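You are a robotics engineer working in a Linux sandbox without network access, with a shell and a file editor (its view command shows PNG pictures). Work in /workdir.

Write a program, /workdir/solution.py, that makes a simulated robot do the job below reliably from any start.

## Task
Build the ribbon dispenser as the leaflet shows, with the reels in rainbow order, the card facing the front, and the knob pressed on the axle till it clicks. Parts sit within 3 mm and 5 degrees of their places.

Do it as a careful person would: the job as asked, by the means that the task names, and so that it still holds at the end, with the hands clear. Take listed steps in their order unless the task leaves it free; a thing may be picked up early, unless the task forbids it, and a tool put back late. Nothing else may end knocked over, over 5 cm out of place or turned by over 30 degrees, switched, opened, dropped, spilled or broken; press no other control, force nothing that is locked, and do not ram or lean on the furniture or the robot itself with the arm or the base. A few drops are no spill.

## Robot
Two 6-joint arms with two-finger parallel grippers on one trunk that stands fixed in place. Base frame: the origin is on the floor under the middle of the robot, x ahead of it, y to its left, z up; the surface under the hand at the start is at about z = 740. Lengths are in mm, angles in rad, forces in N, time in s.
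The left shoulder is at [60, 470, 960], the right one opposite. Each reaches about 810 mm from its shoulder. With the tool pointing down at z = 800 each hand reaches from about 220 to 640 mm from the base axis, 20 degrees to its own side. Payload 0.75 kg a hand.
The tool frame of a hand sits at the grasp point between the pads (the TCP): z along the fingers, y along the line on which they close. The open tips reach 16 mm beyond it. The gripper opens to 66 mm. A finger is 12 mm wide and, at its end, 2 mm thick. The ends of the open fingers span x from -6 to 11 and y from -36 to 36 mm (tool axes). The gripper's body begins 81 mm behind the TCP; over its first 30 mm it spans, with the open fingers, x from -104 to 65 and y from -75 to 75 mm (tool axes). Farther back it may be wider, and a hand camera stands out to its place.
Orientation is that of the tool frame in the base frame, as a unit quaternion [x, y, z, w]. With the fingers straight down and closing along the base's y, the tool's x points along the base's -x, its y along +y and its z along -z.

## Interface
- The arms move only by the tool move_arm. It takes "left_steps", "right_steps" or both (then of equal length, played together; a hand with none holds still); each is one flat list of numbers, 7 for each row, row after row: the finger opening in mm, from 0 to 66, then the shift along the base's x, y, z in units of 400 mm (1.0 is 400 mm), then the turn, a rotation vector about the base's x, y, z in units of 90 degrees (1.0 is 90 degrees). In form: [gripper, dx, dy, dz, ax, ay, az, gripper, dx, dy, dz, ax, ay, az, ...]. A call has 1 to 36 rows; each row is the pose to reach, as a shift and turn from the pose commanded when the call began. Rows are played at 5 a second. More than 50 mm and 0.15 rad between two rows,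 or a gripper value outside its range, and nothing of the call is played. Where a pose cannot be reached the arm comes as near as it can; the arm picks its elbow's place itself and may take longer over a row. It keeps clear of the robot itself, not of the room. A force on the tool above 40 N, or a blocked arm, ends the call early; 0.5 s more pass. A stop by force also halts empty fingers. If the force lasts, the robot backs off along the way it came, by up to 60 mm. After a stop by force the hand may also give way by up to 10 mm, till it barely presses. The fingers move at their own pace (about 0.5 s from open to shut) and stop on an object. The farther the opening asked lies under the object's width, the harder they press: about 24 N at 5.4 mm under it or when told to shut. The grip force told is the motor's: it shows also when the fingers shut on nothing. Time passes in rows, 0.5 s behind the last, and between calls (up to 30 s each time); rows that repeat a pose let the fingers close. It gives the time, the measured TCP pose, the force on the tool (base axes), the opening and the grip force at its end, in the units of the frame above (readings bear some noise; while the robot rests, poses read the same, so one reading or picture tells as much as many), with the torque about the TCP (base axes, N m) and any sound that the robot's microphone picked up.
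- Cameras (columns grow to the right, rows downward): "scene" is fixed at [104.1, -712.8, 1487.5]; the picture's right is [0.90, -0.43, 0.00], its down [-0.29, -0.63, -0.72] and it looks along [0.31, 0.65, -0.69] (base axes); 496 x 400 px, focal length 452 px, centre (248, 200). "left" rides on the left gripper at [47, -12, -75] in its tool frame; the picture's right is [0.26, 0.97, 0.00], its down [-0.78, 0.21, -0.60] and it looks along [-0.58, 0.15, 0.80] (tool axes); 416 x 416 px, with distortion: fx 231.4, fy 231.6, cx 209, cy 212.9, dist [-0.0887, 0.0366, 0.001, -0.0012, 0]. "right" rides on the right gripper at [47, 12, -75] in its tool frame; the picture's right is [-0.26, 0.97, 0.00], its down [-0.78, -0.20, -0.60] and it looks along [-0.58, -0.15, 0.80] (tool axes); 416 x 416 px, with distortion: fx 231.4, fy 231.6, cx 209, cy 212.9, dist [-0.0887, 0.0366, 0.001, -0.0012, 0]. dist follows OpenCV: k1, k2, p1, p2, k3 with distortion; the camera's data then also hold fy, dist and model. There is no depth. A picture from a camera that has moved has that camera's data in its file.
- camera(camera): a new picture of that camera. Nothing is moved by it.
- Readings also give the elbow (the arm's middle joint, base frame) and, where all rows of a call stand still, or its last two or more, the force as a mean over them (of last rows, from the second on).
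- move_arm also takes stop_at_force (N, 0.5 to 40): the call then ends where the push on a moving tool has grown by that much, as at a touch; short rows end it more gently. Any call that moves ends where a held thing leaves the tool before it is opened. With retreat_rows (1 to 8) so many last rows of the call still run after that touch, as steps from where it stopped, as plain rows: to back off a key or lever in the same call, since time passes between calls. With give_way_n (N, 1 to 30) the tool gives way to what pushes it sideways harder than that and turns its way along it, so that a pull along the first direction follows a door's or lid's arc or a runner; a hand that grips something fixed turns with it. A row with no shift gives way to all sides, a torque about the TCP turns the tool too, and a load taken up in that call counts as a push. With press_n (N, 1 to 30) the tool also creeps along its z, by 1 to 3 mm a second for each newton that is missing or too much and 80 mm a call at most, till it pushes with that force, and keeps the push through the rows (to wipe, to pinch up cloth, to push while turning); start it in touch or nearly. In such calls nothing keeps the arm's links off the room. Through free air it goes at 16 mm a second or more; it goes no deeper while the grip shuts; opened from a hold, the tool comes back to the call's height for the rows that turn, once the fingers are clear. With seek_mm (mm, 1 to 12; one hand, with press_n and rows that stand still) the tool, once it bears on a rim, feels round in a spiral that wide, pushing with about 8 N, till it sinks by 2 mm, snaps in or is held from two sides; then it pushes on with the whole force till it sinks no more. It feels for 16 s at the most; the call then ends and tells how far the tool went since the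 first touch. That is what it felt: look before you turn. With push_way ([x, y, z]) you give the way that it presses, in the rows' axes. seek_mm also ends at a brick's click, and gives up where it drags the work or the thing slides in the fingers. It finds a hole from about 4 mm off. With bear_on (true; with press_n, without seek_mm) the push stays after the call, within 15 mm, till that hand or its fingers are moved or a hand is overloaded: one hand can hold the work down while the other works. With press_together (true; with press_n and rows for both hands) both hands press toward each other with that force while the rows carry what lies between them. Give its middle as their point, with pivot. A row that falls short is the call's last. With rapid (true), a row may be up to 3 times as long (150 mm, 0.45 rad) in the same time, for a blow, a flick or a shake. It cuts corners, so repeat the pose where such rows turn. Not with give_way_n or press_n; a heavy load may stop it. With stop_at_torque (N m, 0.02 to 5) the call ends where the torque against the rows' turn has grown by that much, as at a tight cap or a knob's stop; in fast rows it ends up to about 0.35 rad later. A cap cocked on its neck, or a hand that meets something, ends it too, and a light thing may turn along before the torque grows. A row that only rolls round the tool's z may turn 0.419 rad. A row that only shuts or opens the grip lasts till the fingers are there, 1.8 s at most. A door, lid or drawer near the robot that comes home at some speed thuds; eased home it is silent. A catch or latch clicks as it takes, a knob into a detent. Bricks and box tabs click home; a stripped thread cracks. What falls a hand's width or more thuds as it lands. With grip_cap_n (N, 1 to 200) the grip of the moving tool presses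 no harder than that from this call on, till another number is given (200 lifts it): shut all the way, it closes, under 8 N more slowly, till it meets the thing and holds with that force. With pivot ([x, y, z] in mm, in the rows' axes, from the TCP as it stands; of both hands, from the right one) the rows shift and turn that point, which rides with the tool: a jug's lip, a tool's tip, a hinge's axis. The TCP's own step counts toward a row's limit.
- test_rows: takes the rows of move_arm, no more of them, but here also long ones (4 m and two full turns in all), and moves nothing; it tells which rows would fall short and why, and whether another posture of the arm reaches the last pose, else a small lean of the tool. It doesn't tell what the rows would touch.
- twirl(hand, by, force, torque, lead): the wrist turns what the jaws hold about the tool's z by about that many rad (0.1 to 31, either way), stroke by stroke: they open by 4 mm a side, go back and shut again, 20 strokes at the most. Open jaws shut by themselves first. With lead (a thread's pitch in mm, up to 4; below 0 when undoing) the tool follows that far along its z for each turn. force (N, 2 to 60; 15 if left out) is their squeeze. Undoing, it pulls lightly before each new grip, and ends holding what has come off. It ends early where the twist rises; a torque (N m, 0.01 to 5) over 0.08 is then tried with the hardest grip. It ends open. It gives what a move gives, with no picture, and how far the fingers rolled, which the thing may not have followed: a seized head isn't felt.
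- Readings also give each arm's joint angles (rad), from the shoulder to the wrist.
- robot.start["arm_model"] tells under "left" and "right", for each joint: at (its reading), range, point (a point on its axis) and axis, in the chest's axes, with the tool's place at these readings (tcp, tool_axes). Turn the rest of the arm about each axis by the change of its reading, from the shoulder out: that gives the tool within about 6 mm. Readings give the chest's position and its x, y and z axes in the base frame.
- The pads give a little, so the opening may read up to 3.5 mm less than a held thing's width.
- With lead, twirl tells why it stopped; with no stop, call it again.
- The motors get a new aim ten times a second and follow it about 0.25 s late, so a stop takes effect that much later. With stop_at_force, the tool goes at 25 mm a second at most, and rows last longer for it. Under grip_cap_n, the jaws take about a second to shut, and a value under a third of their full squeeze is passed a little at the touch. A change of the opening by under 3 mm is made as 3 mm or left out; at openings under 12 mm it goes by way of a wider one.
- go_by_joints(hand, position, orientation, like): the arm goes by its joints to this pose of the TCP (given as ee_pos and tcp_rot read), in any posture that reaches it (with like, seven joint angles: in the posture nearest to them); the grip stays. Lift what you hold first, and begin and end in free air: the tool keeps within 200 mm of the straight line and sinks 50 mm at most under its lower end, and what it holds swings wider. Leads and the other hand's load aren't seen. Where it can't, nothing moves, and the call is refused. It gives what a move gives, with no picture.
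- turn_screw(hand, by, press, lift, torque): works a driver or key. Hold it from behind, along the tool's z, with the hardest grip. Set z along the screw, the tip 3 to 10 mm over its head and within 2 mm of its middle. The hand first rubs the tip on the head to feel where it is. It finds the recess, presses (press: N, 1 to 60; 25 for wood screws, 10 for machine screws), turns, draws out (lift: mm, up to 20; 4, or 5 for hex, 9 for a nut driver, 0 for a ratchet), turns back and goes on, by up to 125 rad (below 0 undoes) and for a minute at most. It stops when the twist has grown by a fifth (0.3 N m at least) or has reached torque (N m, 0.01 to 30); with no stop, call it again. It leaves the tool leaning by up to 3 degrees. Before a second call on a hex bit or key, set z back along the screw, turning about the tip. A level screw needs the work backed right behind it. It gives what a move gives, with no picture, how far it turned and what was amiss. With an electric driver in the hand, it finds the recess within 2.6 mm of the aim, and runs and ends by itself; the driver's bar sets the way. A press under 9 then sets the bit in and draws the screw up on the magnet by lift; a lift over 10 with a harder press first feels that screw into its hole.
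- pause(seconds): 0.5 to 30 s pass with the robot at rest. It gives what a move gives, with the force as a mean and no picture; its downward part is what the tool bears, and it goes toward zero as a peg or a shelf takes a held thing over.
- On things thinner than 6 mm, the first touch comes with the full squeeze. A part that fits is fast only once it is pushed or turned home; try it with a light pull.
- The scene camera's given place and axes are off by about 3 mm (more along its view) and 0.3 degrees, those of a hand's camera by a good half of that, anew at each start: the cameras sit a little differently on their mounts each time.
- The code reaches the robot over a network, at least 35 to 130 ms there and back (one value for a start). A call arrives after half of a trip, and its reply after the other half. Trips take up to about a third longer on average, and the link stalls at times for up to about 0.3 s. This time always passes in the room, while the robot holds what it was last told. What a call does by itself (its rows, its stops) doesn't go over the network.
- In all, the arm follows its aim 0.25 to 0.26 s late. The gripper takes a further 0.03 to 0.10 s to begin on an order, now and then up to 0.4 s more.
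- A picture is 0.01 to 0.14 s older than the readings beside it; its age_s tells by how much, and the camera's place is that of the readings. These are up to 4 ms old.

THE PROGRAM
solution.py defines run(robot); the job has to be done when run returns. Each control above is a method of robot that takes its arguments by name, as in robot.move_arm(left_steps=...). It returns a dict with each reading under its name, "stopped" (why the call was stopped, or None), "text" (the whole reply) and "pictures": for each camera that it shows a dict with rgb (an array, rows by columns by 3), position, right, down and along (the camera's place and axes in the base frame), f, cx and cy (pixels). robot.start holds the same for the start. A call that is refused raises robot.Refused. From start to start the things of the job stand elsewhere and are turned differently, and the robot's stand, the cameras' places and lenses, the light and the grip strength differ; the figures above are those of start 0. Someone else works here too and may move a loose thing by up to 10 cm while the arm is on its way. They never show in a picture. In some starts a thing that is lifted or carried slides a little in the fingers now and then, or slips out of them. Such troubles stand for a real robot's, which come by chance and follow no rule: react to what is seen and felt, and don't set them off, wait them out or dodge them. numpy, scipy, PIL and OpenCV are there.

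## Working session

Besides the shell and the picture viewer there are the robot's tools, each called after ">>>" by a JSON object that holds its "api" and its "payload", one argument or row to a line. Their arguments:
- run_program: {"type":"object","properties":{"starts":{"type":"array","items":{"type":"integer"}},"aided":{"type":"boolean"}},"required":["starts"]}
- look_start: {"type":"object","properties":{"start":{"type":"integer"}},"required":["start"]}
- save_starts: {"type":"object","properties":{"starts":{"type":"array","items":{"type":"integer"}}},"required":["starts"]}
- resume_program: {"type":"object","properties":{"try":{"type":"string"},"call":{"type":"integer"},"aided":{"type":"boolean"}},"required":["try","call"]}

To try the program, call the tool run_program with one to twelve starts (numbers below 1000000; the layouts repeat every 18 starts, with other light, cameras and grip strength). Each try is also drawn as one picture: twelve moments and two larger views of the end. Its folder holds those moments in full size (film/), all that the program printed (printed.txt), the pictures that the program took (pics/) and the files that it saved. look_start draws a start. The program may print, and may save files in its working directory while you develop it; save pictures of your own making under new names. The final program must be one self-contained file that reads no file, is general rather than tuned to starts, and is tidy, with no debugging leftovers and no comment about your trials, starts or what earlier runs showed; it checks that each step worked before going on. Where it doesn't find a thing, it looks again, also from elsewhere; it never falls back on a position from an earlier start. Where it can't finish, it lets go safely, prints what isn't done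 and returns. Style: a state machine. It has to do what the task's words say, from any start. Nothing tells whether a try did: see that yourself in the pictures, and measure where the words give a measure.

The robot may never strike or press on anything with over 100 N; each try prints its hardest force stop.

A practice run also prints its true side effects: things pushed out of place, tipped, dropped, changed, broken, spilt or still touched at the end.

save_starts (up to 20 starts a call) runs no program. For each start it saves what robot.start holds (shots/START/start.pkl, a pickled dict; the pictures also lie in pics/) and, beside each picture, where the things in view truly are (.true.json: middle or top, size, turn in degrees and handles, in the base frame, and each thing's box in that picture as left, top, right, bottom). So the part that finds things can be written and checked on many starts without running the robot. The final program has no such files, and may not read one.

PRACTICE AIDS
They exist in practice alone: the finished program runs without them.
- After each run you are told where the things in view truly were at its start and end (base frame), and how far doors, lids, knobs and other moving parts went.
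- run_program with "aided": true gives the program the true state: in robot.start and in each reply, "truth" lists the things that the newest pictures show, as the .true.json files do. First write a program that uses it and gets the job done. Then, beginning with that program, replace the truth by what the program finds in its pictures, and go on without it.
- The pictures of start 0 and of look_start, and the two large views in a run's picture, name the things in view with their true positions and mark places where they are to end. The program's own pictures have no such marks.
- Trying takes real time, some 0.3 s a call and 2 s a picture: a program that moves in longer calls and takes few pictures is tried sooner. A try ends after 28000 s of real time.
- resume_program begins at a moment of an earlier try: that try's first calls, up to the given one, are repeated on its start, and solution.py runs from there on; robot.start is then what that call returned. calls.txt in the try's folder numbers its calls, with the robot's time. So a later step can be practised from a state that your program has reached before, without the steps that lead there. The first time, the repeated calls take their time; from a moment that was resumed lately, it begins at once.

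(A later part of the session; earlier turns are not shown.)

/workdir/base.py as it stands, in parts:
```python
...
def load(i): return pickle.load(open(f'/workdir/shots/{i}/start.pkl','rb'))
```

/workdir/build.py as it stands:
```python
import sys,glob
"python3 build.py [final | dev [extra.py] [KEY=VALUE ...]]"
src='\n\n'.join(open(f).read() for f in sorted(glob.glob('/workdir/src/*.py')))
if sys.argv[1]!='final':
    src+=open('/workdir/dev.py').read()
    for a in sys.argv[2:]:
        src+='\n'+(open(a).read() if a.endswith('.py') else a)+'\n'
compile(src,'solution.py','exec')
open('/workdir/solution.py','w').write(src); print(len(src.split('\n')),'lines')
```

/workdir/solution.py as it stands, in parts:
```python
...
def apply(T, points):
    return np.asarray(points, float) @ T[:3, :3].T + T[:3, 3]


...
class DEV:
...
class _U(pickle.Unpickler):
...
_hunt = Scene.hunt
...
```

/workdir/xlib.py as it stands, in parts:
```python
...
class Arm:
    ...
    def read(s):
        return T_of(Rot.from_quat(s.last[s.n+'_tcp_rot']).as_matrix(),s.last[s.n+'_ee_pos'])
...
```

```bash
cd /workdir; d=$(ls -d runs/*start36 | tail -1); grep -E "DOCK|REJECT|TROUBLE|TIP .* stand|TIP \[|=====" $d/log.txt | sed 's/  */ /g; s/\.[0-9]\{5,\}//; s/ stand.*//' | cut -c1-70 | tr '\n' ';' | cut -c1-2200; python3 build.py dev "STOP=lambda j,s: len(j.todo)<3 or j.troubles>2" "RESUME='/workdir/runs/037_start31/ck/938.pkl'"
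```

```text
[1088] ===== mount_knob knob t=0 real 0;[1121] DOCK 9 12.9 [-0. -2. -2.3];[1122] DOCK 7 8.9 [-0. 1.6 1.2];[1123] DOCK 5.5 7.0 [-0. 0.7 0.6];[1124] DOCK 4.5 6.1 [-0. 1.2 0.7];[1125] DOCK 3.5 4.4 [ 0. -0.4 0.2];[1125] DOCK 3 4.4 [ 0. -0.4 0.2];[1125] DOCK 2.5 4.4 [ 0. -0.4 0.2];[1125] DOCK 2.5 4.4 [ 0. -0.4 0.2];[1125] DOCK 2.5 4.4 [ 0. -0.4 0.2];[1125] DOCK -1.5 4.4 [ 0. -0.4 0.2];[1126] DOCK -5 -2.0 [0. 0.5 0.8];[1128] TIP [-7. -0.9 -0.9] right [117.7 20.7 35.1];[1129] TIP [-6.9 -0.8 -1.2] right [117.7 20.7 35.1];[1129] ===== press knob t=1296 real 41;[1141] ===== let_go knob t=1312 real 60;[1145] ===== confirm knob t=1319 real 63;[1155] ===== choose guide bar t=1340 real 71;
2148 lines
```

>>> {"api": "resume_program", "payload": {
  "try": "037_start31",
  "call": 938
}}

```text
start 31: the program ran to its end; ended at 1351 s after 199 calls; force stops 0; side effects: none; picture: runs/043_start31/film.png
truly, at the start (base frame, mm): ribbon stand middle [385.0, -105.0, 776.0], turned 38.0 degrees; ribbon reel middle [470.0, 207.0, 772.0], turned 179.0 degrees; ribbon reel middle [374.0, 148.0, 772.0], turned 179.0 degrees; ribbon reel middle [469.0, 87.0, 772.0], turned 179.0 degrees; ribbon reel middle [376.0, 268.0, 772.0], turned 179.0 degrees; ribbon reel middle [374.0, 88.0, 772.0], turned 179.0 degrees; ribbon reel middle [469.0, 147.0, 772.0], turned 179.0 degrees; ribbon reel middle [375.0, 208.0, 772.0], turned 179.0 degrees; ribbon reel middle [471.0, 267.0, 772.0], turned 179.0 degrees; plywood divider middle [464.0, -343.0, 782.0], turned 0.0 degrees; plywood divider middle [464.0, -381.0, 782.0], turned 0.0 degrees; plywood divider middle [464.0, -419.0, 782.0], turned 0.0 degrees; plywood divider middle [463.0, -457.0,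 782.0], turned 0.0 degrees; plywood divider middle [463.0, -495.0, 782.0], turned 0.0 degrees; plywood divider middle [463.0, -533.0, 782.0], turned 0.0 degrees; plywood divider middle [463.0, -571.0, 782.0], turned 0.0 degrees
truly, at the end (base frame, mm): ribbon stand middle [363.0, -119.0, 776.0], turned -58.0 degrees; ribbon reel middle [333.0, -34.0, 780.0], turned -148.0 degrees; ribbon reel middle [349.0, -55.0, 780.0], turned -148.0 degrees; ribbon reel middle [362.0, -75.0, 781.0], turned -148.0 degrees; ribbon reel middle [375.0, -97.0, 781.0], turned -148.0 degrees; ribbon reel middle [388.0, -118.0, 781.0], turned -148.0 degrees; ribbon reel middle [401.0, -139.0, 781.0], turned -148.0 degrees; ribbon reel middle [413.0, -162.0, 781.0], turned -148.0 degrees; ribbon reel middle [427.0, -183.0, 780.0], turned -148.0 degrees; plywood divider middle [341.0, -45.0, 790.0], turned 32.0 degrees; plywood divider middle [354.0, -66.0, 790.0], turned 32.0 degrees; plywood divider middle [367.0, -87.0, 790.0], turned 32.0 degrees; plywood divider middle [381.0, -108.0, 790.0], turned 32.0 degrees; plywood divider middle [394.0, -129.0, 790.0], turned 32.0 degrees; plywood divider middle [408.0, -150.0, 790.0], turned 32.0 degrees; plywood divider middle [421.0, -172.0, 790.0], turned 32.0 degrees
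calls 1137 sim 1351 s, real 185 s
```

```bash
cd /workdir; d=$(ls -d runs/*start31 | tail -1); grep -E "DOCK|REJECT|TROUBLE|TIP .* stand|TIP \[|=====" $d/log.txt | sed 's/  */ /g; s/\.[0-9]\{5,\}//; s/ stand.*//' | cut -c1-70 | tr '\n' ';' | cut -c1-2200
```

```text
[938] ===== thread axle t=0 real 0;[953] DOCK 9 19.1 [0. 3.1 6. ];[954] DOCK 7 9.5 [0. 1.2 1.9];[955] DOCK 5.5 6.6 [ 0. -0.6 1.1];[956] DOCK 4.5 4.8 [ 0. -0.5 0.5];[957] DOCK 3.5 4.7 [ 0. -0.5 0.4];[958] DOCK 3 3.3 [ 0. 0.1 -0.7];[958] DOCK 2.5 3.3 [ 0. 0.1 -0.7];[958] DOCK 2.5 3.3 [ 0. 0.1 -0.7];[958] DOCK 2.5 3.3 [ 0. 0.1 -0.7];[958] DOCK -1.5 3.3 [ 0. 0.1 -0.7];[959] DOCK -5 -0.2 [-0. 0.2 0.4];[964] TIP 9 [-10.6 0. 0.2];[970] TIP 28 [-29.3 0.3 0.2];[976] TIP 47 [-46.8 0.2 0.1];[982] TIP 64 [-65.7 -0. 0.4];[988] TIP 83 [-83.6 -0.5 -0.6];[994] TIP 101 [-102.2 0.1 -0.1];[1000] TIP 120 [-120.2 -0.3 -0.8];[1006] TIP 138 [-137.6 -0.1 1.3];[1012] TIP 155 [-156. 0.3 1.7];[1018] TIP 173 [-173.9 0.7 1. ];[1024] TIP 191 [-195.6 1.5 -0.2];[1030] TIP 213 [-210.3 -0.7 0.9];[1036] TIP 226.0 [-222.5 1.5 -0.2];[1036] ===== let_go axle t=1221 real 80;[1040] ===== confirm axle t=1228 real 84;[1042] ===== choose knob t=1229 real 85;[1042] ===== take knob t=1229 real 85;[1062] ===== choose knob t=1255 real 95;[1062] ===== mount_knob knob t=1255 real 95;[1099] DOCK 9 12.2 [ 0. -1.4 -0.2];[1100] DOCK 7 9.0 [ 0. -0.5 0.5];[1101] DOCK 5.5 8.3 [ 0. -0.1 0.3];[1102] DOCK 4.5 5.2 [-0. 0.2 0.1];[1103] DOCK 3.5 4.2 [-0. 0.3 1.3];[1104] DOCK 3 0.3 [-0. -0.6 -0.1];[1104] DOCK 2.5 0.3 [-0. -0.6 -0.1];[1104] DOCK 2.5 0.3 [-0. -0.6 -0.1];[1104] DOCK 2.5 0.3 [-0. -0.6 -0.1];[1104] DOCK -1.5 0.3 [-0. -0.6 -0.1];[1105] DOCK -5 -1.5 [ 0. -0.6 1.1];[1107] TIP [-6.3 0.3 -0.6] right [117.2 21.9 35.6];[1108] TIP [-4.1 0.1 -0.5] right [117.2 21.9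 35.6];[1108] ===== press knob t=1311 real 145;[1126] ===== let_go knob t=1334 real 177;[1130] ===== confirm knob t=1340 real 180;[1137] ===== choose guide bar t=1351 real 185;
```

```bash
cd /workdir; python3 build.py dev >/dev/null; cat > t52.py <<'E'
import os,sys,glob
os.chdir('/workdir/tmp')
exec(open('/workdir/solution.py').read())
DEV.robot=None; DEV.overlay=False; match=_match
for f in sorted(glob.glob('/workdir/runs/037*/hunt_*.pkl')):
    sc,part,shots,spot=_U(open(f,'rb')).load(); t=time.time()
    ok=_hunt(sc,part,shots,spot); print(f[14:],part.name,ok,apply(part.at,part.shape.middle),'axis',np.round(part.at[:3,0],2),'%.0fs'%(time.time()-t))
E
python3 t52.py
```

```text
037_start33/hunt_150.pkl orange reel True [534.2 209.  771.1] axis [-0.  1. -0.] 8s
037_start36/hunt_1238.pkl knob True [516.9 143.  750.7] axis [ 0.3  0.9 -0. ] 15s
037_start36/hunt_1374.pkl knob True [515.4 141.6 749.8] axis [-0. -0. -1.] 11s
```

>>> {"api": "run_program", "payload": {
  "starts": [43,44,45,46,47,48,49,50,51,52,53,54]
}}

```text
start 43: the program ran to its end; ended at 1657 s after 1313 calls; force stops 0; side effects: none; picture: runs/044_start43/film.png
truly, at the start (base frame, mm): ribbon stand middle [412.0, -81.0, 776.0], turned 105.0 degrees; ribbon reel middle [475.0, 257.0, 772.0], turned 175.0 degrees; ribbon reel middle [375.0, 205.0, 772.0], turned 175.0 degrees; ribbon reel middle [465.0, 138.0, 772.0], turned 175.0 degrees; ribbon reel middle [385.0, 325.0, 772.0], turned 175.0 degrees; ribbon reel middle [370.0, 146.0, 772.0], turned 175.0 degrees; ribbon reel middle [470.0, 198.0, 772.0], turned 175.0 degrees; ribbon reel middle [380.0, 265.0, 772.0], turned 175.0 degrees; ribbon reel middle [480.0, 317.0, 772.0], turned 175.0 degrees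; plywood divider middle [466.0, -253.0, 782.0], turned 4.0 degrees; plywood divider middle [468.0, -291.0, 782.0], turned 4.0 degrees; plywood divider middle [471.0, -329.0, 782.0], turned 4.0 degrees; plywood divider middle [473.0, -367.0, 782.0], turned 4.0 degrees; plywood divider middle [476.0, -404.0, 782.0], turned 4.0 degrees; plywood divider middle [478.0, -442.0, 782.0], turned 4.0 degrees; plywood divider middle [480.0, -480.0, 782.0], turned 4.0 degrees
truly, at the end (base frame, mm): ribbon stand middle [444.0, -56.0, 776.0], turned -107.0 degrees; ribbon reel middle [488.0, 22.0, 781.0], turned -17.0 degrees; ribbon reel middle [482.0, -2.0, 781.0], turned -16.0 degrees; ribbon reel middle [474.0, -26.0, 781.0], turned -16.0 degrees; ribbon reel middle [468.0, -50.0, 781.0], turned 164.0 degrees; ribbon reel middle [461.0, -75.0, 781.0], turned 164.0 degrees; ribbon reel middle [454.0, -99.0, 780.0], turned 164.0 degrees; ribbon reel middle [447.0, -122.0, 780.0], turned 163.0 degrees; ribbon reel middle [439.0, -146.0, 781.0], turned -16.0 degrees; plywood divider middle [485.0, 10.0, 790.0], turned 163.0 degrees; plywood divider middle [478.0, -14.0, 790.0], turned 163.0 degrees; plywood divider middle [471.0, -38.0, 790.0], turned 163.0 degrees; plywood divider middle [464.0, -63.0, 790.0], turned 163.0 degrees; plywood divider middle [456.0, -88.0, 791.0], turned 164.0 degrees; plywood divider middle [449.0, -110.0, 790.0], turned 164.0 degrees; plywood divider middle [442.0, -134.0, 790.0], turned 164.0 degrees
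The dispenser is built.
calls 1313 sim 1657 s, real 1151 s

start 44: the program ran to its end; ended at 1642 s after 1361 calls; force stops 0; side effects: none; picture: runs/044_start44/film.png
truly, at the start (base frame, mm): ribbon stand middle [437.0, -110.0, 776.0], turned 54.0 degrees; ribbon reel middle [523.0, 221.0, 772.0], turned -177.0 degrees; ribbon reel middle [432.0, 156.0, 772.0], turned -177.0 degrees; ribbon reel middle [530.0, 102.0, 772.0], turned -177.0 degrees; ribbon reel middle [424.0, 276.0, 772.0], turned -177.0 degrees; ribbon reel middle [435.0, 96.0, 772.0], turned -177.0 degrees; ribbon reel middle [526.0, 161.0, 772.0], turned -177.0 degrees; ribbon reel middle [428.0, 216.0, 772.0], turned -177.0 degrees; ribbon reel middle [519.0, 281.0, 772.0], turned -177.0 degrees; plywood divider middle [529.0, -300.0, 782.0], turned -4.0 degrees; plywood divider middle [527.0, -337.0, 782.0], turned -4.0 degrees; plywood divider middle [524.0, -375.0, 782.0], turned -4.0 degrees; plywood divider middle [522.0, -413.0, 782.0], turned -4.0 degrees; plywood divider middle [519.0, -451.0, 782.0], turned -4.0 degrees; plywood divider middle [516.0, -489.0, 782.0], turned -4.0 degrees; plywood divider middle [514.0, -527.0, 782.0], turned -4.0 degrees
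truly, at the end (base frame, mm): ribbon stand middle [396.0, -93.0, 776.0], turned -66.0 degrees; ribbon reel middle [379.0, -5.0, 781.0], turned -156.0 degrees; ribbon reel middle [390.0, -27.0, 781.0], turned -156.0 degrees; ribbon reel middle [400.0, -50.0, 781.0], turned -156.0 degrees; ribbon reel middle [411.0, -73.0, 781.0], turned -156.0 degrees; ribbon reel middle [421.0, -95.0, 781.0], turned -156.0 degrees; ribbon reel middle [431.0, -119.0, 781.0], turned -156.0 degrees; ribbon reel middle [441.0, -142.0, 781.0], turned -156.0 degrees; ribbon reel middle [452.0, -164.0, 781.0], turned -156.0 degrees; plywood divider middle [385.0, -16.0, 790.0], turned 24.0 degrees; plywood divider middle [395.0, -39.0, 790.0], turned 24.0 degrees; plywood divider middle [405.0, -62.0, 790.0], turned 24.0 degrees; plywood divider middle [416.0, -84.0, 790.0], turned 24.0 degrees; plywood divider middle [426.0, -107.0, 790.0], turned 24.0 degrees; plywood divider middle [436.0, -130.0, 790.0], turned 24.0 degrees; plywood divider middle [447.0, -153.0, 790.0], turned 25.0 degrees
The dispenser is built.
calls 1361 sim 1642 s, real 1192 s

start 45: the program ran to its end; ended at 1519 s after 1251 calls; force stops 0; side effects: none; picture: runs/044_start45/film.png
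truly, at the start (base frame, mm): ribbon stand middle [484.0, -16.0, 776.0], turned 57.0 degrees; ribbon reel middle [533.0, 289.0, 772.0], turned -179.0 degrees; ribbon reel middle [439.0, 227.0, 772.0], turned -179.0 degrees; ribbon reel middle [535.0, 169.0, 772.0], turned -179.0 degrees; ribbon reel middle [437.0, 347.0, 772.0], turned -179.0 degrees; ribbon reel middle [440.0, 167.0, 772.0], turned -179.0 degrees; ribbon reel middle [534.0, 229.0, 772.0], turned -179.0 degrees; ribbon reel middle [438.0, 287.0, 772.0], turned -179.0 degrees; ribbon reel middle [532.0, 349.0, 772.0], turned -179.0 degrees; plywood divider middle [530.0, -214.0, 782.0], turned 2.0 degrees; plywood divider middle [531.0, -252.0, 782.0], turned 2.0 degrees; plywood divider middle [532.0, -290.0, 782.0], turned 2.0 degrees; plywood divider middle [533.0, -328.0, 782.0], turned 2.0 degrees; plywood divider middle [534.0, -366.0, 782.0], turned 2.0 degrees; plywood divider middle [535.0, -404.0, 782.0], turned 2.0 degrees; plywood divider middle [536.0, -442.0, 782.0], turned 2.0 degrees
truly, at the end (base frame, mm): ribbon stand middle [395.0, -58.0, 776.0], turned -73.0 degrees; ribbon reel middle [389.0, 32.0, 781.0], turned -162.0 degrees; ribbon reel middle [398.0, 8.0, 781.0], turned -162.0 degrees; ribbon reel middle [404.0, -16.0, 781.0], turned -163.0 degrees; ribbon reel middle [412.0, -40.0, 781.0], turned -162.0 degrees; ribbon reel middle [420.0, -64.0, 781.0], turned -162.0 degrees; ribbon reel middle [428.0, -88.0, 781.0], turned -163.0 degrees; ribbon reel middle [434.0, -112.0, 781.0], turned -162.0 degrees; ribbon reel middle [441.0, -136.0, 781.0], turned -162.0 degrees; plywood divider middle [393.0, 20.0, 790.0], turned -163.0 degrees; plywood divider middle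 [400.0, -4.0, 790.0], turned -162.0 degrees; plywood divider middle [407.0, -26.0, 791.0], turned 17.0 degrees; plywood divider middle [415.0, -51.0, 790.0], turned 17.0 degrees; plywood divider middle [423.0, -75.0, 790.0], turned 17.0 degrees; plywood divider middle [430.0, -99.0, 790.0], turned 17.0 degrees; plywood divider middle [438.0, -123.0, 790.0], turned 17.0 degrees
The dispenser is built.
calls 1251 sim 1519 s, real 1119 s

start 46: the program ran to its end; ended at 1530 s after 1312 calls; force stops 0; side effects: none; picture: runs/044_start46/film.png
truly, at the start (base frame, mm): ribbon stand middle [546.0, 30.0, 776.0], turned -159.0 degrees; ribbon reel middle [619.0, 394.0, 772.0], turned -176.0 degrees; ribbon reel middle [529.0, 327.0, 772.0], turned -176.0 degrees; ribbon reel middle [628.0, 274.0, 772.0], turned -176.0 degrees; ribbon reel middle [520.0, 446.0, 772.0], turned -176.0 degrees; ribbon reel middle [533.0, 267.0, 772.0], turned -176.0 degrees; ribbon reel middle [624.0, 334.0, 772.0], turned -176.0 degrees; ribbon reel middle [524.0, 387.0, 772.0], turned -176.0 degrees; ribbon reel middle [614.0, 454.0, 772.0], turned -176.0 degrees; plywood divider middle [625.0, -177.0, 782.0], turned 1.0 degrees; plywood divider middle [626.0, -215.0, 782.0], turned 1.0 degrees; plywood divider middle [627.0, -253.0, 782.0], turned 1.0 degrees; plywood divider middle [627.0, -291.0, 782.0], turned 1.0 degrees; plywood divider middle [628.0, -329.0, 782.0], turned 1.0 degrees; plywood divider middle [629.0, -367.0, 782.0], turned 1.0 degrees; plywood divider middle [630.0, -405.0, 782.0], turned 1.0 degrees
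truly, at the end (base frame, mm): ribbon stand middle [471.0, -23.0, 776.0], turned -77.0 degrees; ribbon reel middle [471.0, 67.0, 781.0], turned 13.0 degrees; ribbon reel middle [477.0, 43.0, 781.0], turned 13.0 degrees; ribbon reel middle [484.0, 18.0, 781.0], turned 13.0 degrees; ribbon reel middle [489.0, -6.0, 781.0], turned 14.0 degrees; ribbon reel middle [495.0, -30.0, 781.0], turned 14.0 degrees; ribbon reel middle [499.0, -55.0, 781.0], turned 14.0 degrees; ribbon reel middle [505.0, -79.0, 781.0], turned 13.0 degrees; ribbon reel middle [511.0, -104.0, 781.0], turned 14.0 degrees; plywood divider middle [475.0, 55.0, 790.0], turned 14.0 degrees; plywood divider middle [480.0, 30.0, 790.0], turned 13.0 degrees; plywood divider middle [486.0, 6.0, 790.0], turned 14.0 degrees; plywood divider middle [492.0, -18.0, 790.0], turned 13.0 degrees; plywood divider middle [498.0, -43.0, 790.0], turned 13.0 degrees; plywood divider middle [503.0, -67.0, 790.0], turned 13.0 degrees; plywood divider middle [509.0, -91.0, 790.0], turned 13.0 degrees
The dispenser is built.
calls 1312 sim 1530 s, real 1112 s

start 47: the program ran to its end; ended at 1780 s after 1435 calls; force stops 0; side effects: none; picture: runs/044_start47/film.png
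truly, at the start (base frame, mm): ribbon stand middle [409.0, 12.0, 776.0], turned 161.0 degrees; ribbon reel middle [465.0, 329.0, 772.0], turned 179.0 degrees; ribbon reel middle [370.0, 270.0, 772.0], turned 179.0 degrees; ribbon reel middle [464.0, 209.0, 772.0], turned 179.0 degrees; ribbon reel middle [371.0, 390.0, 772.0], turned 179.0 degrees; ribbon reel middle [369.0, 210.0, 772.0], turned 179.0 degrees; ribbon reel middle [465.0, 269.0, 772.0], turned 179.0 degrees; ribbon reel middle [370.0, 330.0, 772.0], turned 179.0 degrees; ribbon reel middle [466.0, 389.0, 772.0], turned 179.0 degrees; plywood divider middle [472.0, -196.0, 782.0], turned -2.0 degrees; plywood divider middle [471.0, -234.0, 782.0], turned -2.0 degrees; plywood divider middle [469.0, -272.0, 782.0], turned -2.0 degrees; plywood divider middle [468.0, -310.0, 782.0], turned -2.0 degrees; plywood divider middle [466.0, -348.0, 782.0], turned -2.0 degrees; plywood divider middle [464.0, -386.0, 782.0], turned -2.0 degrees; plywood divider middle [463.0, -424.0, 782.0], turned -2.0 degrees
truly, at the end (base frame, mm): ribbon stand middle [306.0, 16.0, 776.0], turned -82.0 degrees; ribbon reel middle [318.0, 81.0, 781.0], turned -172.0 degrees; ribbon reel middle [321.0, 57.0, 781.0], turned -172.0 degrees; ribbon reel middle [325.0, 32.0, 781.0], turned -172.0 degrees; ribbon reel middle [329.0, 7.0, 781.0], turned -172.0 degrees; ribbon reel middle [333.0, -18.0, 781.0], turned -172.0 degrees; ribbon reel middle [336.0, -42.0, 781.0], turned 8.0 degrees; ribbon reel middle [339.0, -67.0, 781.0], turned 8.0 degrees; plywood divider middle [315.0, 94.0, 790.0], turned 8.0 degrees; plywood divider middle [319.0, 69.0, 790.0], turned 8.0 degrees; plywood divider middle [323.0, 44.0, 790.0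], turned 8.0 degrees; plywood divider middle [327.0, 20.0, 790.0], turned 8.0 degrees; plywood divider middle [330.0, -5.0, 790.0], turned 8.0 degrees; plywood divider middle [334.0, -30.0, 790.0], turned 8.0 degrees; plywood divider middle [337.0, -55.0, 790.0], turned 8.0 degrees; axle rod middle [327.0, 17.0, 780.0], turned -172.0 degrees
Trouble: the pink reel does not sit right.
Trouble: the knob did not click.
The dispenser is built.
calls 1435 sim 1780 s, real 1229 s

start 48: the program ran to its end; ended at 1744 s after 1368 calls; force stops 0; side effects: none; picture: runs/044_start48/film.png
truly, at the start (base frame, mm): ribbon stand middle [478.0, 65.0, 776.0], turned 34.0 degrees; ribbon reel middle [582.0, 403.0, 772.0], turned 180.0 degrees; ribbon reel middle [486.0, 344.0, 772.0], turned 180.0 degrees; ribbon reel middle [581.0, 283.0, 772.0], turned 180.0 degrees; ribbon reel middle [487.0, 464.0, 772.0], turned 180.0 degrees; ribbon reel middle [486.0, 284.0, 772.0], turned 180.0 degrees; ribbon reel middle [581.0, 343.0, 772.0], turned 180.0 degrees; ribbon reel middle [487.0, 404.0, 772.0], turned 180.0 degrees; ribbon reel middle [582.0, 463.0, 772.0], turned 180.0 degrees; plywood divider middle [582.0, -105.0, 782.0], turned -5.0 degrees; plywood divider middle [579.0, -143.0, 782.0], turned -5.0 degrees; plywood divider middle [576.0, -181.0, 782.0], turned -5.0 degrees; plywood divider middle [573.0, -219.0, 782.0], turned -5.0 degrees; plywood divider middle [569.0, -257.0, 782.0], turned -5.0 degrees; plywood divider middle [566.0, -295.0, 782.0], turned -5.0 degrees; plywood divider middle [563.0, -333.0, 782.0], turned -5.0 degrees
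truly, at the end (base frame, mm): ribbon stand middle [439.0, 89.0, 776.0], turned -101.0 degrees; ribbon reel middle [476.0, 171.0, 781.0], turned -11.0 degrees; ribbon reel middle [470.0, 146.0, 780.0], turned -11.0 degrees; ribbon reel middle [467.0, 121.0, 781.0], turned -11.0 degrees; ribbon reel middle [456.0, 72.0, 781.0], turned -11.0 degrees; plywood divider middle [474.0, 158.0, 790.0], turned 169.0 degrees; plywood divider middle [469.0, 134.0, 790.0], turned 168.0 degrees; plywood divider middle [464.0, 109.0, 790.0], turned 169.0 degrees; plywood divider middle [459.0, 85.0, 790.0], turned 169.0 degrees; plywood divider middle [455.0, 60.0, 790.0], turned 169.0 degrees; plywood divider middle [450.0, 36.0, 790.0], turned 169.0 degrees; plywood divider middle [445.0, 11.0, 790.0], turned 168.0 degrees; guide bar middle [396.0, -209.0, 760.0], turned -96.0 degrees; name card middle [401.0, 435.0, 761.0], turned -90.0 degrees; axle knob middle [483.0, 229.0, 751.0], turned 0.0 degrees; reel board middle [495.0, 379.0, 748.0], turned -90.0 degrees
Trouble: the knob did not click.
Trouble: the knob is not where it was.
Trouble: the knob is not where it was.
Trouble: no hand gets at the knob.
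Trouble: no hand gets at the knob.
Trouble: the knob is not where it was.
Not done: knob, guide bar, card.
calls 1368 sim 1744 s, real 1236 s

start 49: the program ran to its end; ended at 1585 s after 1277 calls; force stops 0; side effects: none; picture: runs/044_start49/film.png
truly, at the start (base frame, mm): ribbon stand middle [385.0, -105.0, 776.0], turned 38.0 degrees; ribbon reel middle [470.0, 207.0, 772.0], turned 179.0 degrees; ribbon reel middle [374.0, 148.0, 772.0], turned 179.0 degrees; ribbon reel middle [468.0, 87.0, 772.0], turned 179.0 degrees; ribbon reel middle [375.0, 268.0, 772.0], turned 179.0 degrees; ribbon reel middle [373.0, 88.0, 772.0], turned 179.0 degrees; ribbon reel middle [469.0, 147.0, 772.0], turned 179.0 degrees; ribbon reel middle [375.0, 208.0, 772.0], turned 179.0 degrees; ribbon reel middle [470.0, 267.0, 772.0], turned 179.0 degrees; plywood divider middle [464.0, -343.0, 782.0], turned 0.0 degrees; plywood divider middle [464.0, -381.0, 782.0], turned 0.0 degrees; plywood divider middle [464.0, -419.0, 782.0], turned 0.0 degrees; plywood divider middle [464.0, -457.0, 782.0], turned 0.0 degrees; plywood divider middle [464.0, -495.0, 782.0], turned 0.0 degrees; plywood divider middle [464.0, -533.0, 782.0], turned 0.0 degrees; plywood divider middle [464.0, -571.0, 782.0], turned 0.0 degrees
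truly, at the end (base frame, mm): ribbon stand middle [358.0, -119.0, 776.0], turned -58.0 degrees; ribbon reel middle [329.0, -34.0, 781.0], turned -148.0 degrees; ribbon reel middle [342.0, -55.0, 781.0], turned -148.0 degrees; ribbon reel middle [357.0, -76.0, 780.0], turned -148.0 degrees; ribbon reel middle [370.0, -97.0, 780.0], turned -148.0 degrees; ribbon reel middle [383.0, -118.0, 781.0], turned -147.0 degrees; ribbon reel middle [394.0, -140.0, 781.0], turned -147.0 degrees; ribbon reel middle [409.0, -160.0, 781.0], turned -147.0 degrees; ribbon reel middle [423.0, -182.0, 781.0], turned -147.0 degrees; plywood divider middle [336.0, -45.0, 790.0], turned 32.0 degrees; plywood divider middle [349.0, -66.0, 790.0], turned 32.0 degrees; plywood divider middle [362.0, -87.0, 790.0], turned 32.0 degrees; plywood divider middle [376.0, -108.0, 790.0], turned 32.0 degrees; plywood divider middle [389.0, -129.0, 790.0], turned 32.0 degrees; plywood divider middle [403.0, -150.0, 790.0], turned 32.0 degrees; plywood divider middle [416.0, -171.0, 790.0], turned 33.0 degrees
The dispenser is built.
calls 1277 sim 1585 s, real 1110 s

start 50: the program ran to its end; ended at 1611 s after 1287 calls; force stops 0; side effects: none; picture: runs/044_start50/film.png
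truly, at the start (base frame, mm): ribbon stand middle [425.0, -132.0, 776.0], turned 55.0 degrees; ribbon reel middle [521.0, 189.0, 772.0], turned 179.0 degrees; ribbon reel middle [425.0, 130.0, 772.0], turned 179.0 degrees; ribbon reel middle [519.0, 69.0, 772.0], turned 179.0 degrees; ribbon reel middle [427.0, 250.0, 772.0], turned 179.0 degrees; ribbon reel middle [424.0, 70.0, 772.0], turned 179.0 degrees; ribbon reel middle [520.0, 129.0, 772.0], turned 179.0 degrees; ribbon reel middle [426.0, 190.0, 772.0], turned 179.0 degrees; ribbon reel middle [522.0, 249.0, 772.0], turned 179.0 degrees; plywood divider middle [527.0, -334.0, 782.0], turned -1.0 degrees; plywood divider middle [527.0, -372.0, 782.0], turned -1.0 degrees; plywood divider middle [526.0, -410.0, 782.0], turned -1.0 degrees; plywood divider middle [525.0, -448.0, 782.0], turned -1.0 degrees; plywood divider middle [524.0, -486.0, 782.0], turned -1.0 degrees; plywood divider middle [524.0, -524.0, 782.0], turned -1.0 degrees; plywood divider middle [523.0, -562.0, 782.0], turned -1.0 degrees
truly, at the end (base frame, mm): ribbon stand middle [396.0, -111.0, 776.0], turned -62.0 degrees; ribbon reel middle [373.0, -25.0, 780.0], turned -152.0 degrees; ribbon reel middle [386.0, -46.0, 781.0], turned -152.0 degrees; ribbon reel middle [397.0, -69.0, 781.0], turned -152.0 degrees; ribbon reel middle [409.0, -90.0, 781.0], turned -152.0 degrees; ribbon reel middle [422.0, -112.0, 780.0], turned -152.0 degrees; plywood divider middle [391.0, -57.0, 790.0], turned 28.0 degrees; plywood divider middle [403.0, -79.0, 790.0], turned 28.0 degrees; plywood divider middle [416.0, -103.0, 791.0], turned 28.0 degrees; plywood divider middle [427.0, -125.0, 791.0], turned 28.0 degrees; plywood divider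 middle [438.0, -146.0, 790.0], turned 28.0 degrees; plywood divider middle [450.0, -168.0, 790.0], turned 28.0 degrees; guide bar middle [374.0, -122.0, 773.0], turned -62.0 degrees; name card middle [355.0, -133.0, 769.0], turned -62.0 degrees; divider board middle [423.0, -446.0, 753.0], turned -91.0 degrees; reel board middle [433.0, 169.0, 748.0], turned -91.0 degrees
The dispenser is built.
calls 1287 sim 1611 s, real 1142 s

start 51: the program ran to its end; ended at 1924 s after 1587 calls; force stops 0; side effects: none; picture: runs/044_start51/film.png
truly, at the start (base frame, mm): ribbon stand middle [512.0, -53.0, 776.0], turned -11.0 degrees; ribbon reel middle [628.0, 270.0, 772.0], turned -178.0 degrees; ribbon reel middle [535.0, 207.0, 772.0], turned -178.0 degrees; ribbon reel middle [632.0, 150.0, 772.0], turned -178.0 degrees; ribbon reel middle [532.0, 327.0, 772.0], turned -178.0 degrees; ribbon reel middle [537.0, 147.0, 772.0], turned -178.0 degrees; ribbon reel middle [630.0, 210.0, 772.0], turned -178.0 degrees; ribbon reel middle [533.0, 267.0, 772.0], turned -178.0 degrees; ribbon reel middle [627.0, 330.0, 772.0], turned -178.0 degrees; plywood divider middle [640.0, -202.0, 782.0], turned -7.0 degrees; plywood divider middle [636.0, -239.0, 782.0], turned -7.0 degrees; plywood divider middle [632.0, -277.0, 782.0], turned -7.0 degrees; plywood divider middle [627.0, -315.0, 782.0], turned -7.0 degrees; plywood divider middle [623.0, -353.0, 782.0], turned -7.0 degrees; plywood divider middle [619.0, -390.0, 782.0], turned -7.0 degrees; plywood divider middle [614.0, -428.0, 782.0], turned -7.0 degrees
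truly, at the end (base frame, mm): ribbon stand middle [470.0, 48.0, 776.0], turned -97.0 degrees; ribbon reel middle [501.0, 132.0, 781.0], turned 173.0 degrees; ribbon reel middle [498.0, 107.0, 781.0], turned 173.0 degrees; plywood divider middle [500.0, 122.0, 791.0], turned -7.0 degrees; plywood divider middle [497.0, 95.0, 790.0], turned -7.0 degrees; plywood divider middle [494.0, 70.0, 790.0], turned -7.0 degrees; plywood divider middle [491.0, 45.0, 790.0], turned -7.0 degrees; plywood divider middle [488.0, 21.0, 790.0], turned -8.0 degrees; plywood divider middle [485.0, -4.0, 790.0], turned -7.0 degrees; plywood divider middle [482.0, -29.0, 790.0], turned -7.0 degrees; axle rod middle [491.0, 43.0, 780.0], turned 173.0 degrees; guide bar middle [441.0, 81.0, 759.0], turned -92.0 degrees; name card middle [437.0, 387.0, 761.0], turned -89.0 degrees; axle knob middle [505.0, 161.0, 780.0], turned 173.0 degrees; reel board middle [534.0, 335.0, 748.0], turned -89.0 degrees; divider board middle [524.0, -309.0, 753.0], turned -97.0 degrees
Trouble: the axle does not come to its hole.
Trouble: the stand is not where it was.
Trouble: the guide bar does not sit right.
Trouble: the guide bar was missed.
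Trouble: the guide bar was missed.
Trouble: the fingers do not get round the guide bar.
Trouble: the guide bar was missed.
Trouble: the guide bar was missed.
Not done: guide bar, card.
calls 1587 sim 1924 s, real 1363 s

start 52: the program ran to its end; ended at 1493 s after 1276 calls; force stops 0; side effects: none; picture: runs/044_start52/film.png
truly, at the start (base frame, mm): ribbon stand middle [444.0, 34.0, 776.0], turned -56.0 degrees; ribbon reel middle [526.0, 345.0, 772.0], turned 180.0 degrees; ribbon reel middle [431.0, 285.0, 772.0], turned 180.0 degrees; ribbon reel middle [526.0, 225.0, 772.0], turned 180.0 degrees; ribbon reel middle [431.0, 405.0, 772.0], turned 180.0 degrees; ribbon reel middle [431.0, 225.0, 772.0], turned 180.0 degrees; ribbon reel middle [526.0, 285.0, 772.0], turned 180.0 degrees; ribbon reel middle [431.0, 345.0, 772.0], turned 180.0 degrees; ribbon reel middle [526.0, 405.0, 772.0], turned 180.0 degrees; plywood divider middle [541.0, -151.0, 782.0], turned -4.0 degrees; plywood divider middle [538.0, -189.0, 782.0], turned -4.0 degrees; plywood divider middle [535.0, -227.0, 782.0], turned -4.0 degrees; plywood divider middle [533.0, -265.0, 782.0], turned -4.0 degrees; plywood divider middle [530.0, -303.0, 782.0], turned -4.0 degrees; plywood divider middle [527.0, -341.0, 782.0], turned -4.0 degrees; plywood divider middle [525.0, -379.0, 782.0], turned -4.0 degrees
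truly, at the end (base frame, mm): ribbon stand middle [439.0, 20.0, 776.0], turned -68.0 degrees; ribbon reel middle [426.0, 109.0, 781.0], turned -158.0 degrees; ribbon reel middle [436.0, 87.0, 781.0], turned 22.0 degrees; ribbon reel middle [445.0, 64.0, 780.0], turned -158.0 degrees; ribbon reel middle [453.0, 40.0, 781.0], turned 23.0 degrees; ribbon reel middle [464.0, 17.0, 780.0], turned -158.0 degrees; ribbon reel middle [474.0, -6.0, 781.0], turned -157.0 degrees; ribbon reel middle [483.0, -30.0, 781.0], turned -157.0 degrees; ribbon reel middle [493.0, -52.0, 781.0], turned -157.0 degrees; plywood divider middle [430.0, 98.0, 790.0], turned 23.0 degrees; plywood divider middle [440.0, 75.0, 790.0], turned 22.0 degrees; plywood divider middle [449.0, 52.0, 790.0], turned 22.0 degrees; plywood divider middle [459.0, 29.0, 790.0], turned 22.0 degrees; plywood divider middle [468.0, 5.0, 790.0], turned 22.0 degrees; plywood divider middle [478.0, -18.0, 790.0], turned -158.0 degrees; plywood divider middle [487.0, -41.0, 790.0], turned -158.0 degrees
The dispenser is built.
calls 1276 sim 1493 s, real 1081 s

start 53: the program ran to its end; ended at 1669 s after 1359 calls; force stops 0; side effects: none; picture: runs/044_start53/film.png
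truly, at the start (base frame, mm): ribbon stand middle [493.0, -130.0, 776.0], turned 162.0 degrees; ribbon reel middle [584.0, 206.0, 772.0], turned -178.0 degrees; ribbon reel middle [491.0, 143.0, 772.0], turned -178.0 degrees; ribbon reel middle [588.0, 86.0, 772.0], turned -178.0 degrees; ribbon reel middle [487.0, 263.0, 772.0], turned -178.0 degrees; ribbon reel middle [493.0, 83.0, 772.0], turned -178.0 degrees; ribbon reel middle [586.0, 146.0, 772.0], turned -178.0 degrees; ribbon reel middle [489.0, 203.0, 772.0], turned -178.0 degrees; ribbon reel middle [582.0, 266.0, 772.0], turned -178.0 degrees; plywood divider middle [576.0, -265.0, 782.0], turned 2.0 degrees; plywood divider middle [577.0, -303.0, 782.0], turned 2.0 degrees; plywood divider middle [579.0, -341.0, 782.0], turned 2.0 degrees; plywood divider middle [580.0, -379.0, 782.0], turned 2.0 degrees; plywood divider middle [582.0, -417.0, 782.0], turned 2.0 degrees; plywood divider middle [583.0, -454.0, 782.0], turned 2.0 degrees; plywood divider middle [585.0, -492.0, 782.0], turned 2.0 degrees
truly, at the end (base frame, mm): ribbon stand middle [444.0, -117.0, 776.0], turned -86.0 degrees; ribbon reel middle [460.0, -28.0, 781.0], turned 3.0 degrees; ribbon reel middle [461.0, -53.0, 781.0], turned 3.0 degrees; ribbon reel middle [462.0, -78.0, 781.0], turned 3.0 degrees; ribbon reel middle [465.0, -103.0, 781.0], turned 3.0 degrees; ribbon reel middle [467.0, -128.0, 780.0], turned 4.0 degrees; ribbon reel middle [469.0, -152.0, 780.0], turned 4.0 degrees; plywood divider middle [461.0, -41.0, 790.0], turned -177.0 degrees; plywood divider middle [462.0, -66.0, 790.0], turned -177.0 degrees; plywood divider middle [464.0, -91.0, 790.0], turned -176.0 degrees; plywood divider middle [466.0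, -115.0, 790.0], turned -177.0 degrees; plywood divider middle [467.0, -140.0, 790.0], turned -177.0 degrees; plywood divider middle [468.0, -165.0, 790.0], turned -176.0 degrees; plywood divider middle [470.0, -190.0, 790.0], turned 3.0 degrees; guide bar middle [419.0, -118.0, 773.0], turned -87.0 degrees; name card middle [397.0, -120.0, 769.0], turned -86.0 degrees
The dispenser is built.
calls 1359 sim 1669 s, real 1196 s

start 54: the program ran to its end; ended at 1934 s after 1555 calls; force stops 0; side effects: none; picture: runs/044_start54/film.png
truly, at the start (base frame, mm): ribbon stand middle [409.0, -47.0, 776.0], turned 149.0 degrees; ribbon reel middle [515.0, 332.0, 772.0], turned 179.0 degrees; ribbon reel middle [419.0, 273.0, 772.0], turned 179.0 degrees; ribbon reel middle [513.0, 212.0, 772.0], turned 179.0 degrees; ribbon reel middle [420.0, 393.0, 772.0], turned 179.0 degrees; ribbon reel middle [418.0, 213.0, 772.0], turned 179.0 degrees; ribbon reel middle [514.0, 272.0, 772.0], turned 179.0 degrees; ribbon reel middle [420.0, 333.0, 772.0], turned 179.0 degrees; ribbon reel middle [515.0, 392.0, 772.0], turned 179.0 degrees; plywood divider middle [525.0, -212.0, 782.0], turned 2.0 degrees; plywood divider middle [526.0, -250.0, 782.0], turned 2.0 degrees; plywood divider middle [528.0, -288.0, 782.0], turned 2.0 degrees; plywood divider middle [529.0, -326.0, 782.0], turned 2.0 degrees; plywood divider middle [530.0, -363.0, 782.0], turned 2.0 degrees; plywood divider middle [532.0, -401.0, 782.0], turned 2.0 degrees; plywood divider middle [533.0, -439.0, 782.0], turned 2.0 degrees
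truly, at the end (base frame, mm): ribbon stand middle [479.0, 39.0, 776.0], turned -107.0 degrees; ribbon reel middle [526.0, 117.0, 780.0], turned -17.0 degrees; ribbon reel middle [517.0, 93.0, 781.0], turned -17.0 degrees; ribbon reel middle [510.0, 69.0, 781.0], turned -17.0 degrees; ribbon reel middle [502.0, 46.0, 780.0], turned -17.0 degrees; ribbon reel middle [495.0, 22.0, 781.0], turned -16.0 degrees; ribbon reel middle [490.0, -3.0, 781.0], turned 164.0 degrees; ribbon reel middle [482.0, -27.0, 781.0], turned 163.0 degrees; ribbon reel middle [474.0, -51.0, 781.0], turned 164.0 degrees; plywood divider middle [521.0, 105.0, 790.0], turned 163.0 degrees; plywood divider middle [514.0, 81.0, 790.0], turned 163.0 degrees; plywood divider middle [506.0, 57.0, 790.0], turned 163.0 degrees; plywood divider middle [499.0, 33.0, 790.0], turned 163.0 degrees; plywood divider middle [492.0, 9.0, 790.0], turned 164.0 degrees; plywood divider middle [485.0, -15.0, 790.0], turned 163.0 degrees; plywood divider middle [478.0, -39.0, 790.0], turned 163.0 degrees
Trouble: the left arm was stopped on its way.
Trouble: the pink reel is not where it was.
Trouble: the guide bar did not go in.
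The dispenser is built.
calls 1555 sim 1934 s, real 1377 s
```

```bash
cd /workdir; for s in 47 48 51 54; do echo "$s: $(grep TROUBLE runs/044_start$s/log.txt | cut -c1-40 | sed 's/TROUBLE the//' | tr '\n' ' ')"; done; for s in 48 47; do d=runs/044_start$s; n=$(grep -m1 "did not click" $d/log.txt | tr -d '[]' | cut -d' ' -f1); awk -F'[][]' -v a=$((n-34)) -v b=$n '$2>=a && $2<=b' $d/log.txt | grep -E "TIP|DOCK|REPLY|grip" | sed 's/  */ /g; s/\[ /[/g' | sed -E "s/ \['.*//" | cut -c1-120 | awk 'NR%2==1 || /REPLY|eased/'; echo; done
```

```text
47: [588]  pink reel does not sit [1243]  knob did not click 
48: [1213]  knob did not click [1243]  knob is not where it  [1269]  knob is not where it  [1301] TROUBLE no hand gets at the knob [1329] TROUBLE no hand gets at the knob [1360]  knob is not where it  
51: [1021]  axle does not come to [1086]  stand is not where it [1399]  guide bar does not si [1432]  guide bar was missed [1469]  guide bar was missed [1504]  fingers do not get ro [1541]  guide bar was missed [1579]  guide bar was missed 
54: [478]  left arm was stopped o [509]  pink reel is not where [1404]  guide bar did not go  
[1187] DOCK 9 11.5 [-0. 0.5 -0.4]
[1189] DOCK 5.5 6.6 [-0. 0.8 0.7]
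[1191] DOCK 3.5 4.1 [-0. 0.5 0.4]
[1191] DOCK 2.5 4.1 [-0. 0.5 0.4]
[1191] DOCK 2.5 4.1 [-0. 0.5 0.4]
[1192] DOCK -5 -1.3 [0. -0.3 0.4]
[1195] TIP [-8.3 0.8 -1. ] right [117.7 21.2 34.2]
[1197] TIP 11 [-7.4 1.2 -1.6] right [118. 21.8 34.3] [-7.9 -5.5 5.1] [13.3 -7.6 7.4]
[1199] TIP 17 [-1. 1.4 -1.3] right [117.3 22. 34. ] [-6.2 -6.3 3.3] [18.5 -11. 8.9]
[1201] TIP 23 [-1.1 2. -1.3] right [116.7 22.4 33.8] [-12.1 -13. 6.8] [21. -8.9 12. ]
[1203] TIP 25 [-0.3 2.6 -1.1] right [115.2 22.5 33.1] [-17. -10.6 4. ] [20.7 -8.2 10.5]
[1205] TIP 27 [-0.1 3.1 -1.2] right [114.8 22.8 32.8] [-21.3 -6.2 7.3] [23.7 -8.8 10.2]
[1207] TIP 29 [0.7 3.3 -1. ] right [114.5 22.6 32.9] [-23.9 -9.7 6.9] [22.4 -4.4 8.8]
[1209] TIP 31 [1.1 3.4 -1. ] right [112.4 22.9 32.4] [-25. -5.6 6.3] [29.9 -8.5 9.5]
[1211] TIP 33 [1.6 3.2 -1.1] right [111.2 23. 32.1] [-27.3 -5.6 6.3] [29.6 -8.6 6.1]
[1213] TIP eased [1.6 3.7 -1.3] right [110.6 22.8 32.1] [-5.2 -13.1 3.8] [-2.9 2.4 4.7]

[1217] DOCK 9 12.1 [0. 1.3 -0.2]
[1219] DOCK 5.5 6.8 [0. 0.4 -0.2]
[1221] DOCK 3.5 3.8 [0. 0.9 0.3]
[1221] DOCK 2.5 3.8 [0. 0.9 0.3]
[1221] DOCK 2.5 3.8 [0. 0.9 0.3]
[1222] DOCK -5 -1.5 [-0. 0.5 0.4]
[1225] TIP [-7.7 0.8 -1.7] right [117. 21.5 36. ]
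[1227] TIP 11 [-7.1 1.1 -1.4] right [117.5 22. 36. ] [-14.8 -4.8 7.3] [10.3 -6.7 8.6]
[1229] TIP 17 [-1.6 0.8 -1.1] right [116. 21.6 35.8] [-14.6 -6.6 9.6] [15.3 -9.3 10.6]
[1231] TIP 23 [-1.1 1.8 -1.4] right [116.2 22.6 36. ] [-20.7 -6.7 15.7] [21.7 -13.1 13.8]
[1233] TIP 25 [-0.6 2.1 -1.2] right [114.8 23.2 35.2] [-22.2 -5.7 17.4] [20.7 -8.2 12.3]
[1235] TIP 27 [0.9 2.1 -2.4] right [114.5 23.4 35.1] [-23.1 -5.4 16.5] [23.2 -9.8 11.1]
[1237] TIP 29 [1.2 2.2 -2.5] right [114.2 23.7 34.9] [-26.3 -2.7 16.3] [24.5 -4.4 10.2]
[1239] TIP 31 [2.4 2.4 -3.1] right [114. 23.7 34.8] [-26.3 -2. 14.2] [28.8 -5. 10.5]
[1241] TIP 33 [2.7 2.1 -3.1] right [113.3 23.4 34.3] [-31.1 -4.4 13.6] [28.4 0.9 8.3]
[1243] TIP eased [4.3 2.3 -2.6] right [113.3 23.4 34.5] [-11. -3.7 6.4] [0.5 -1.1 4.2]
```

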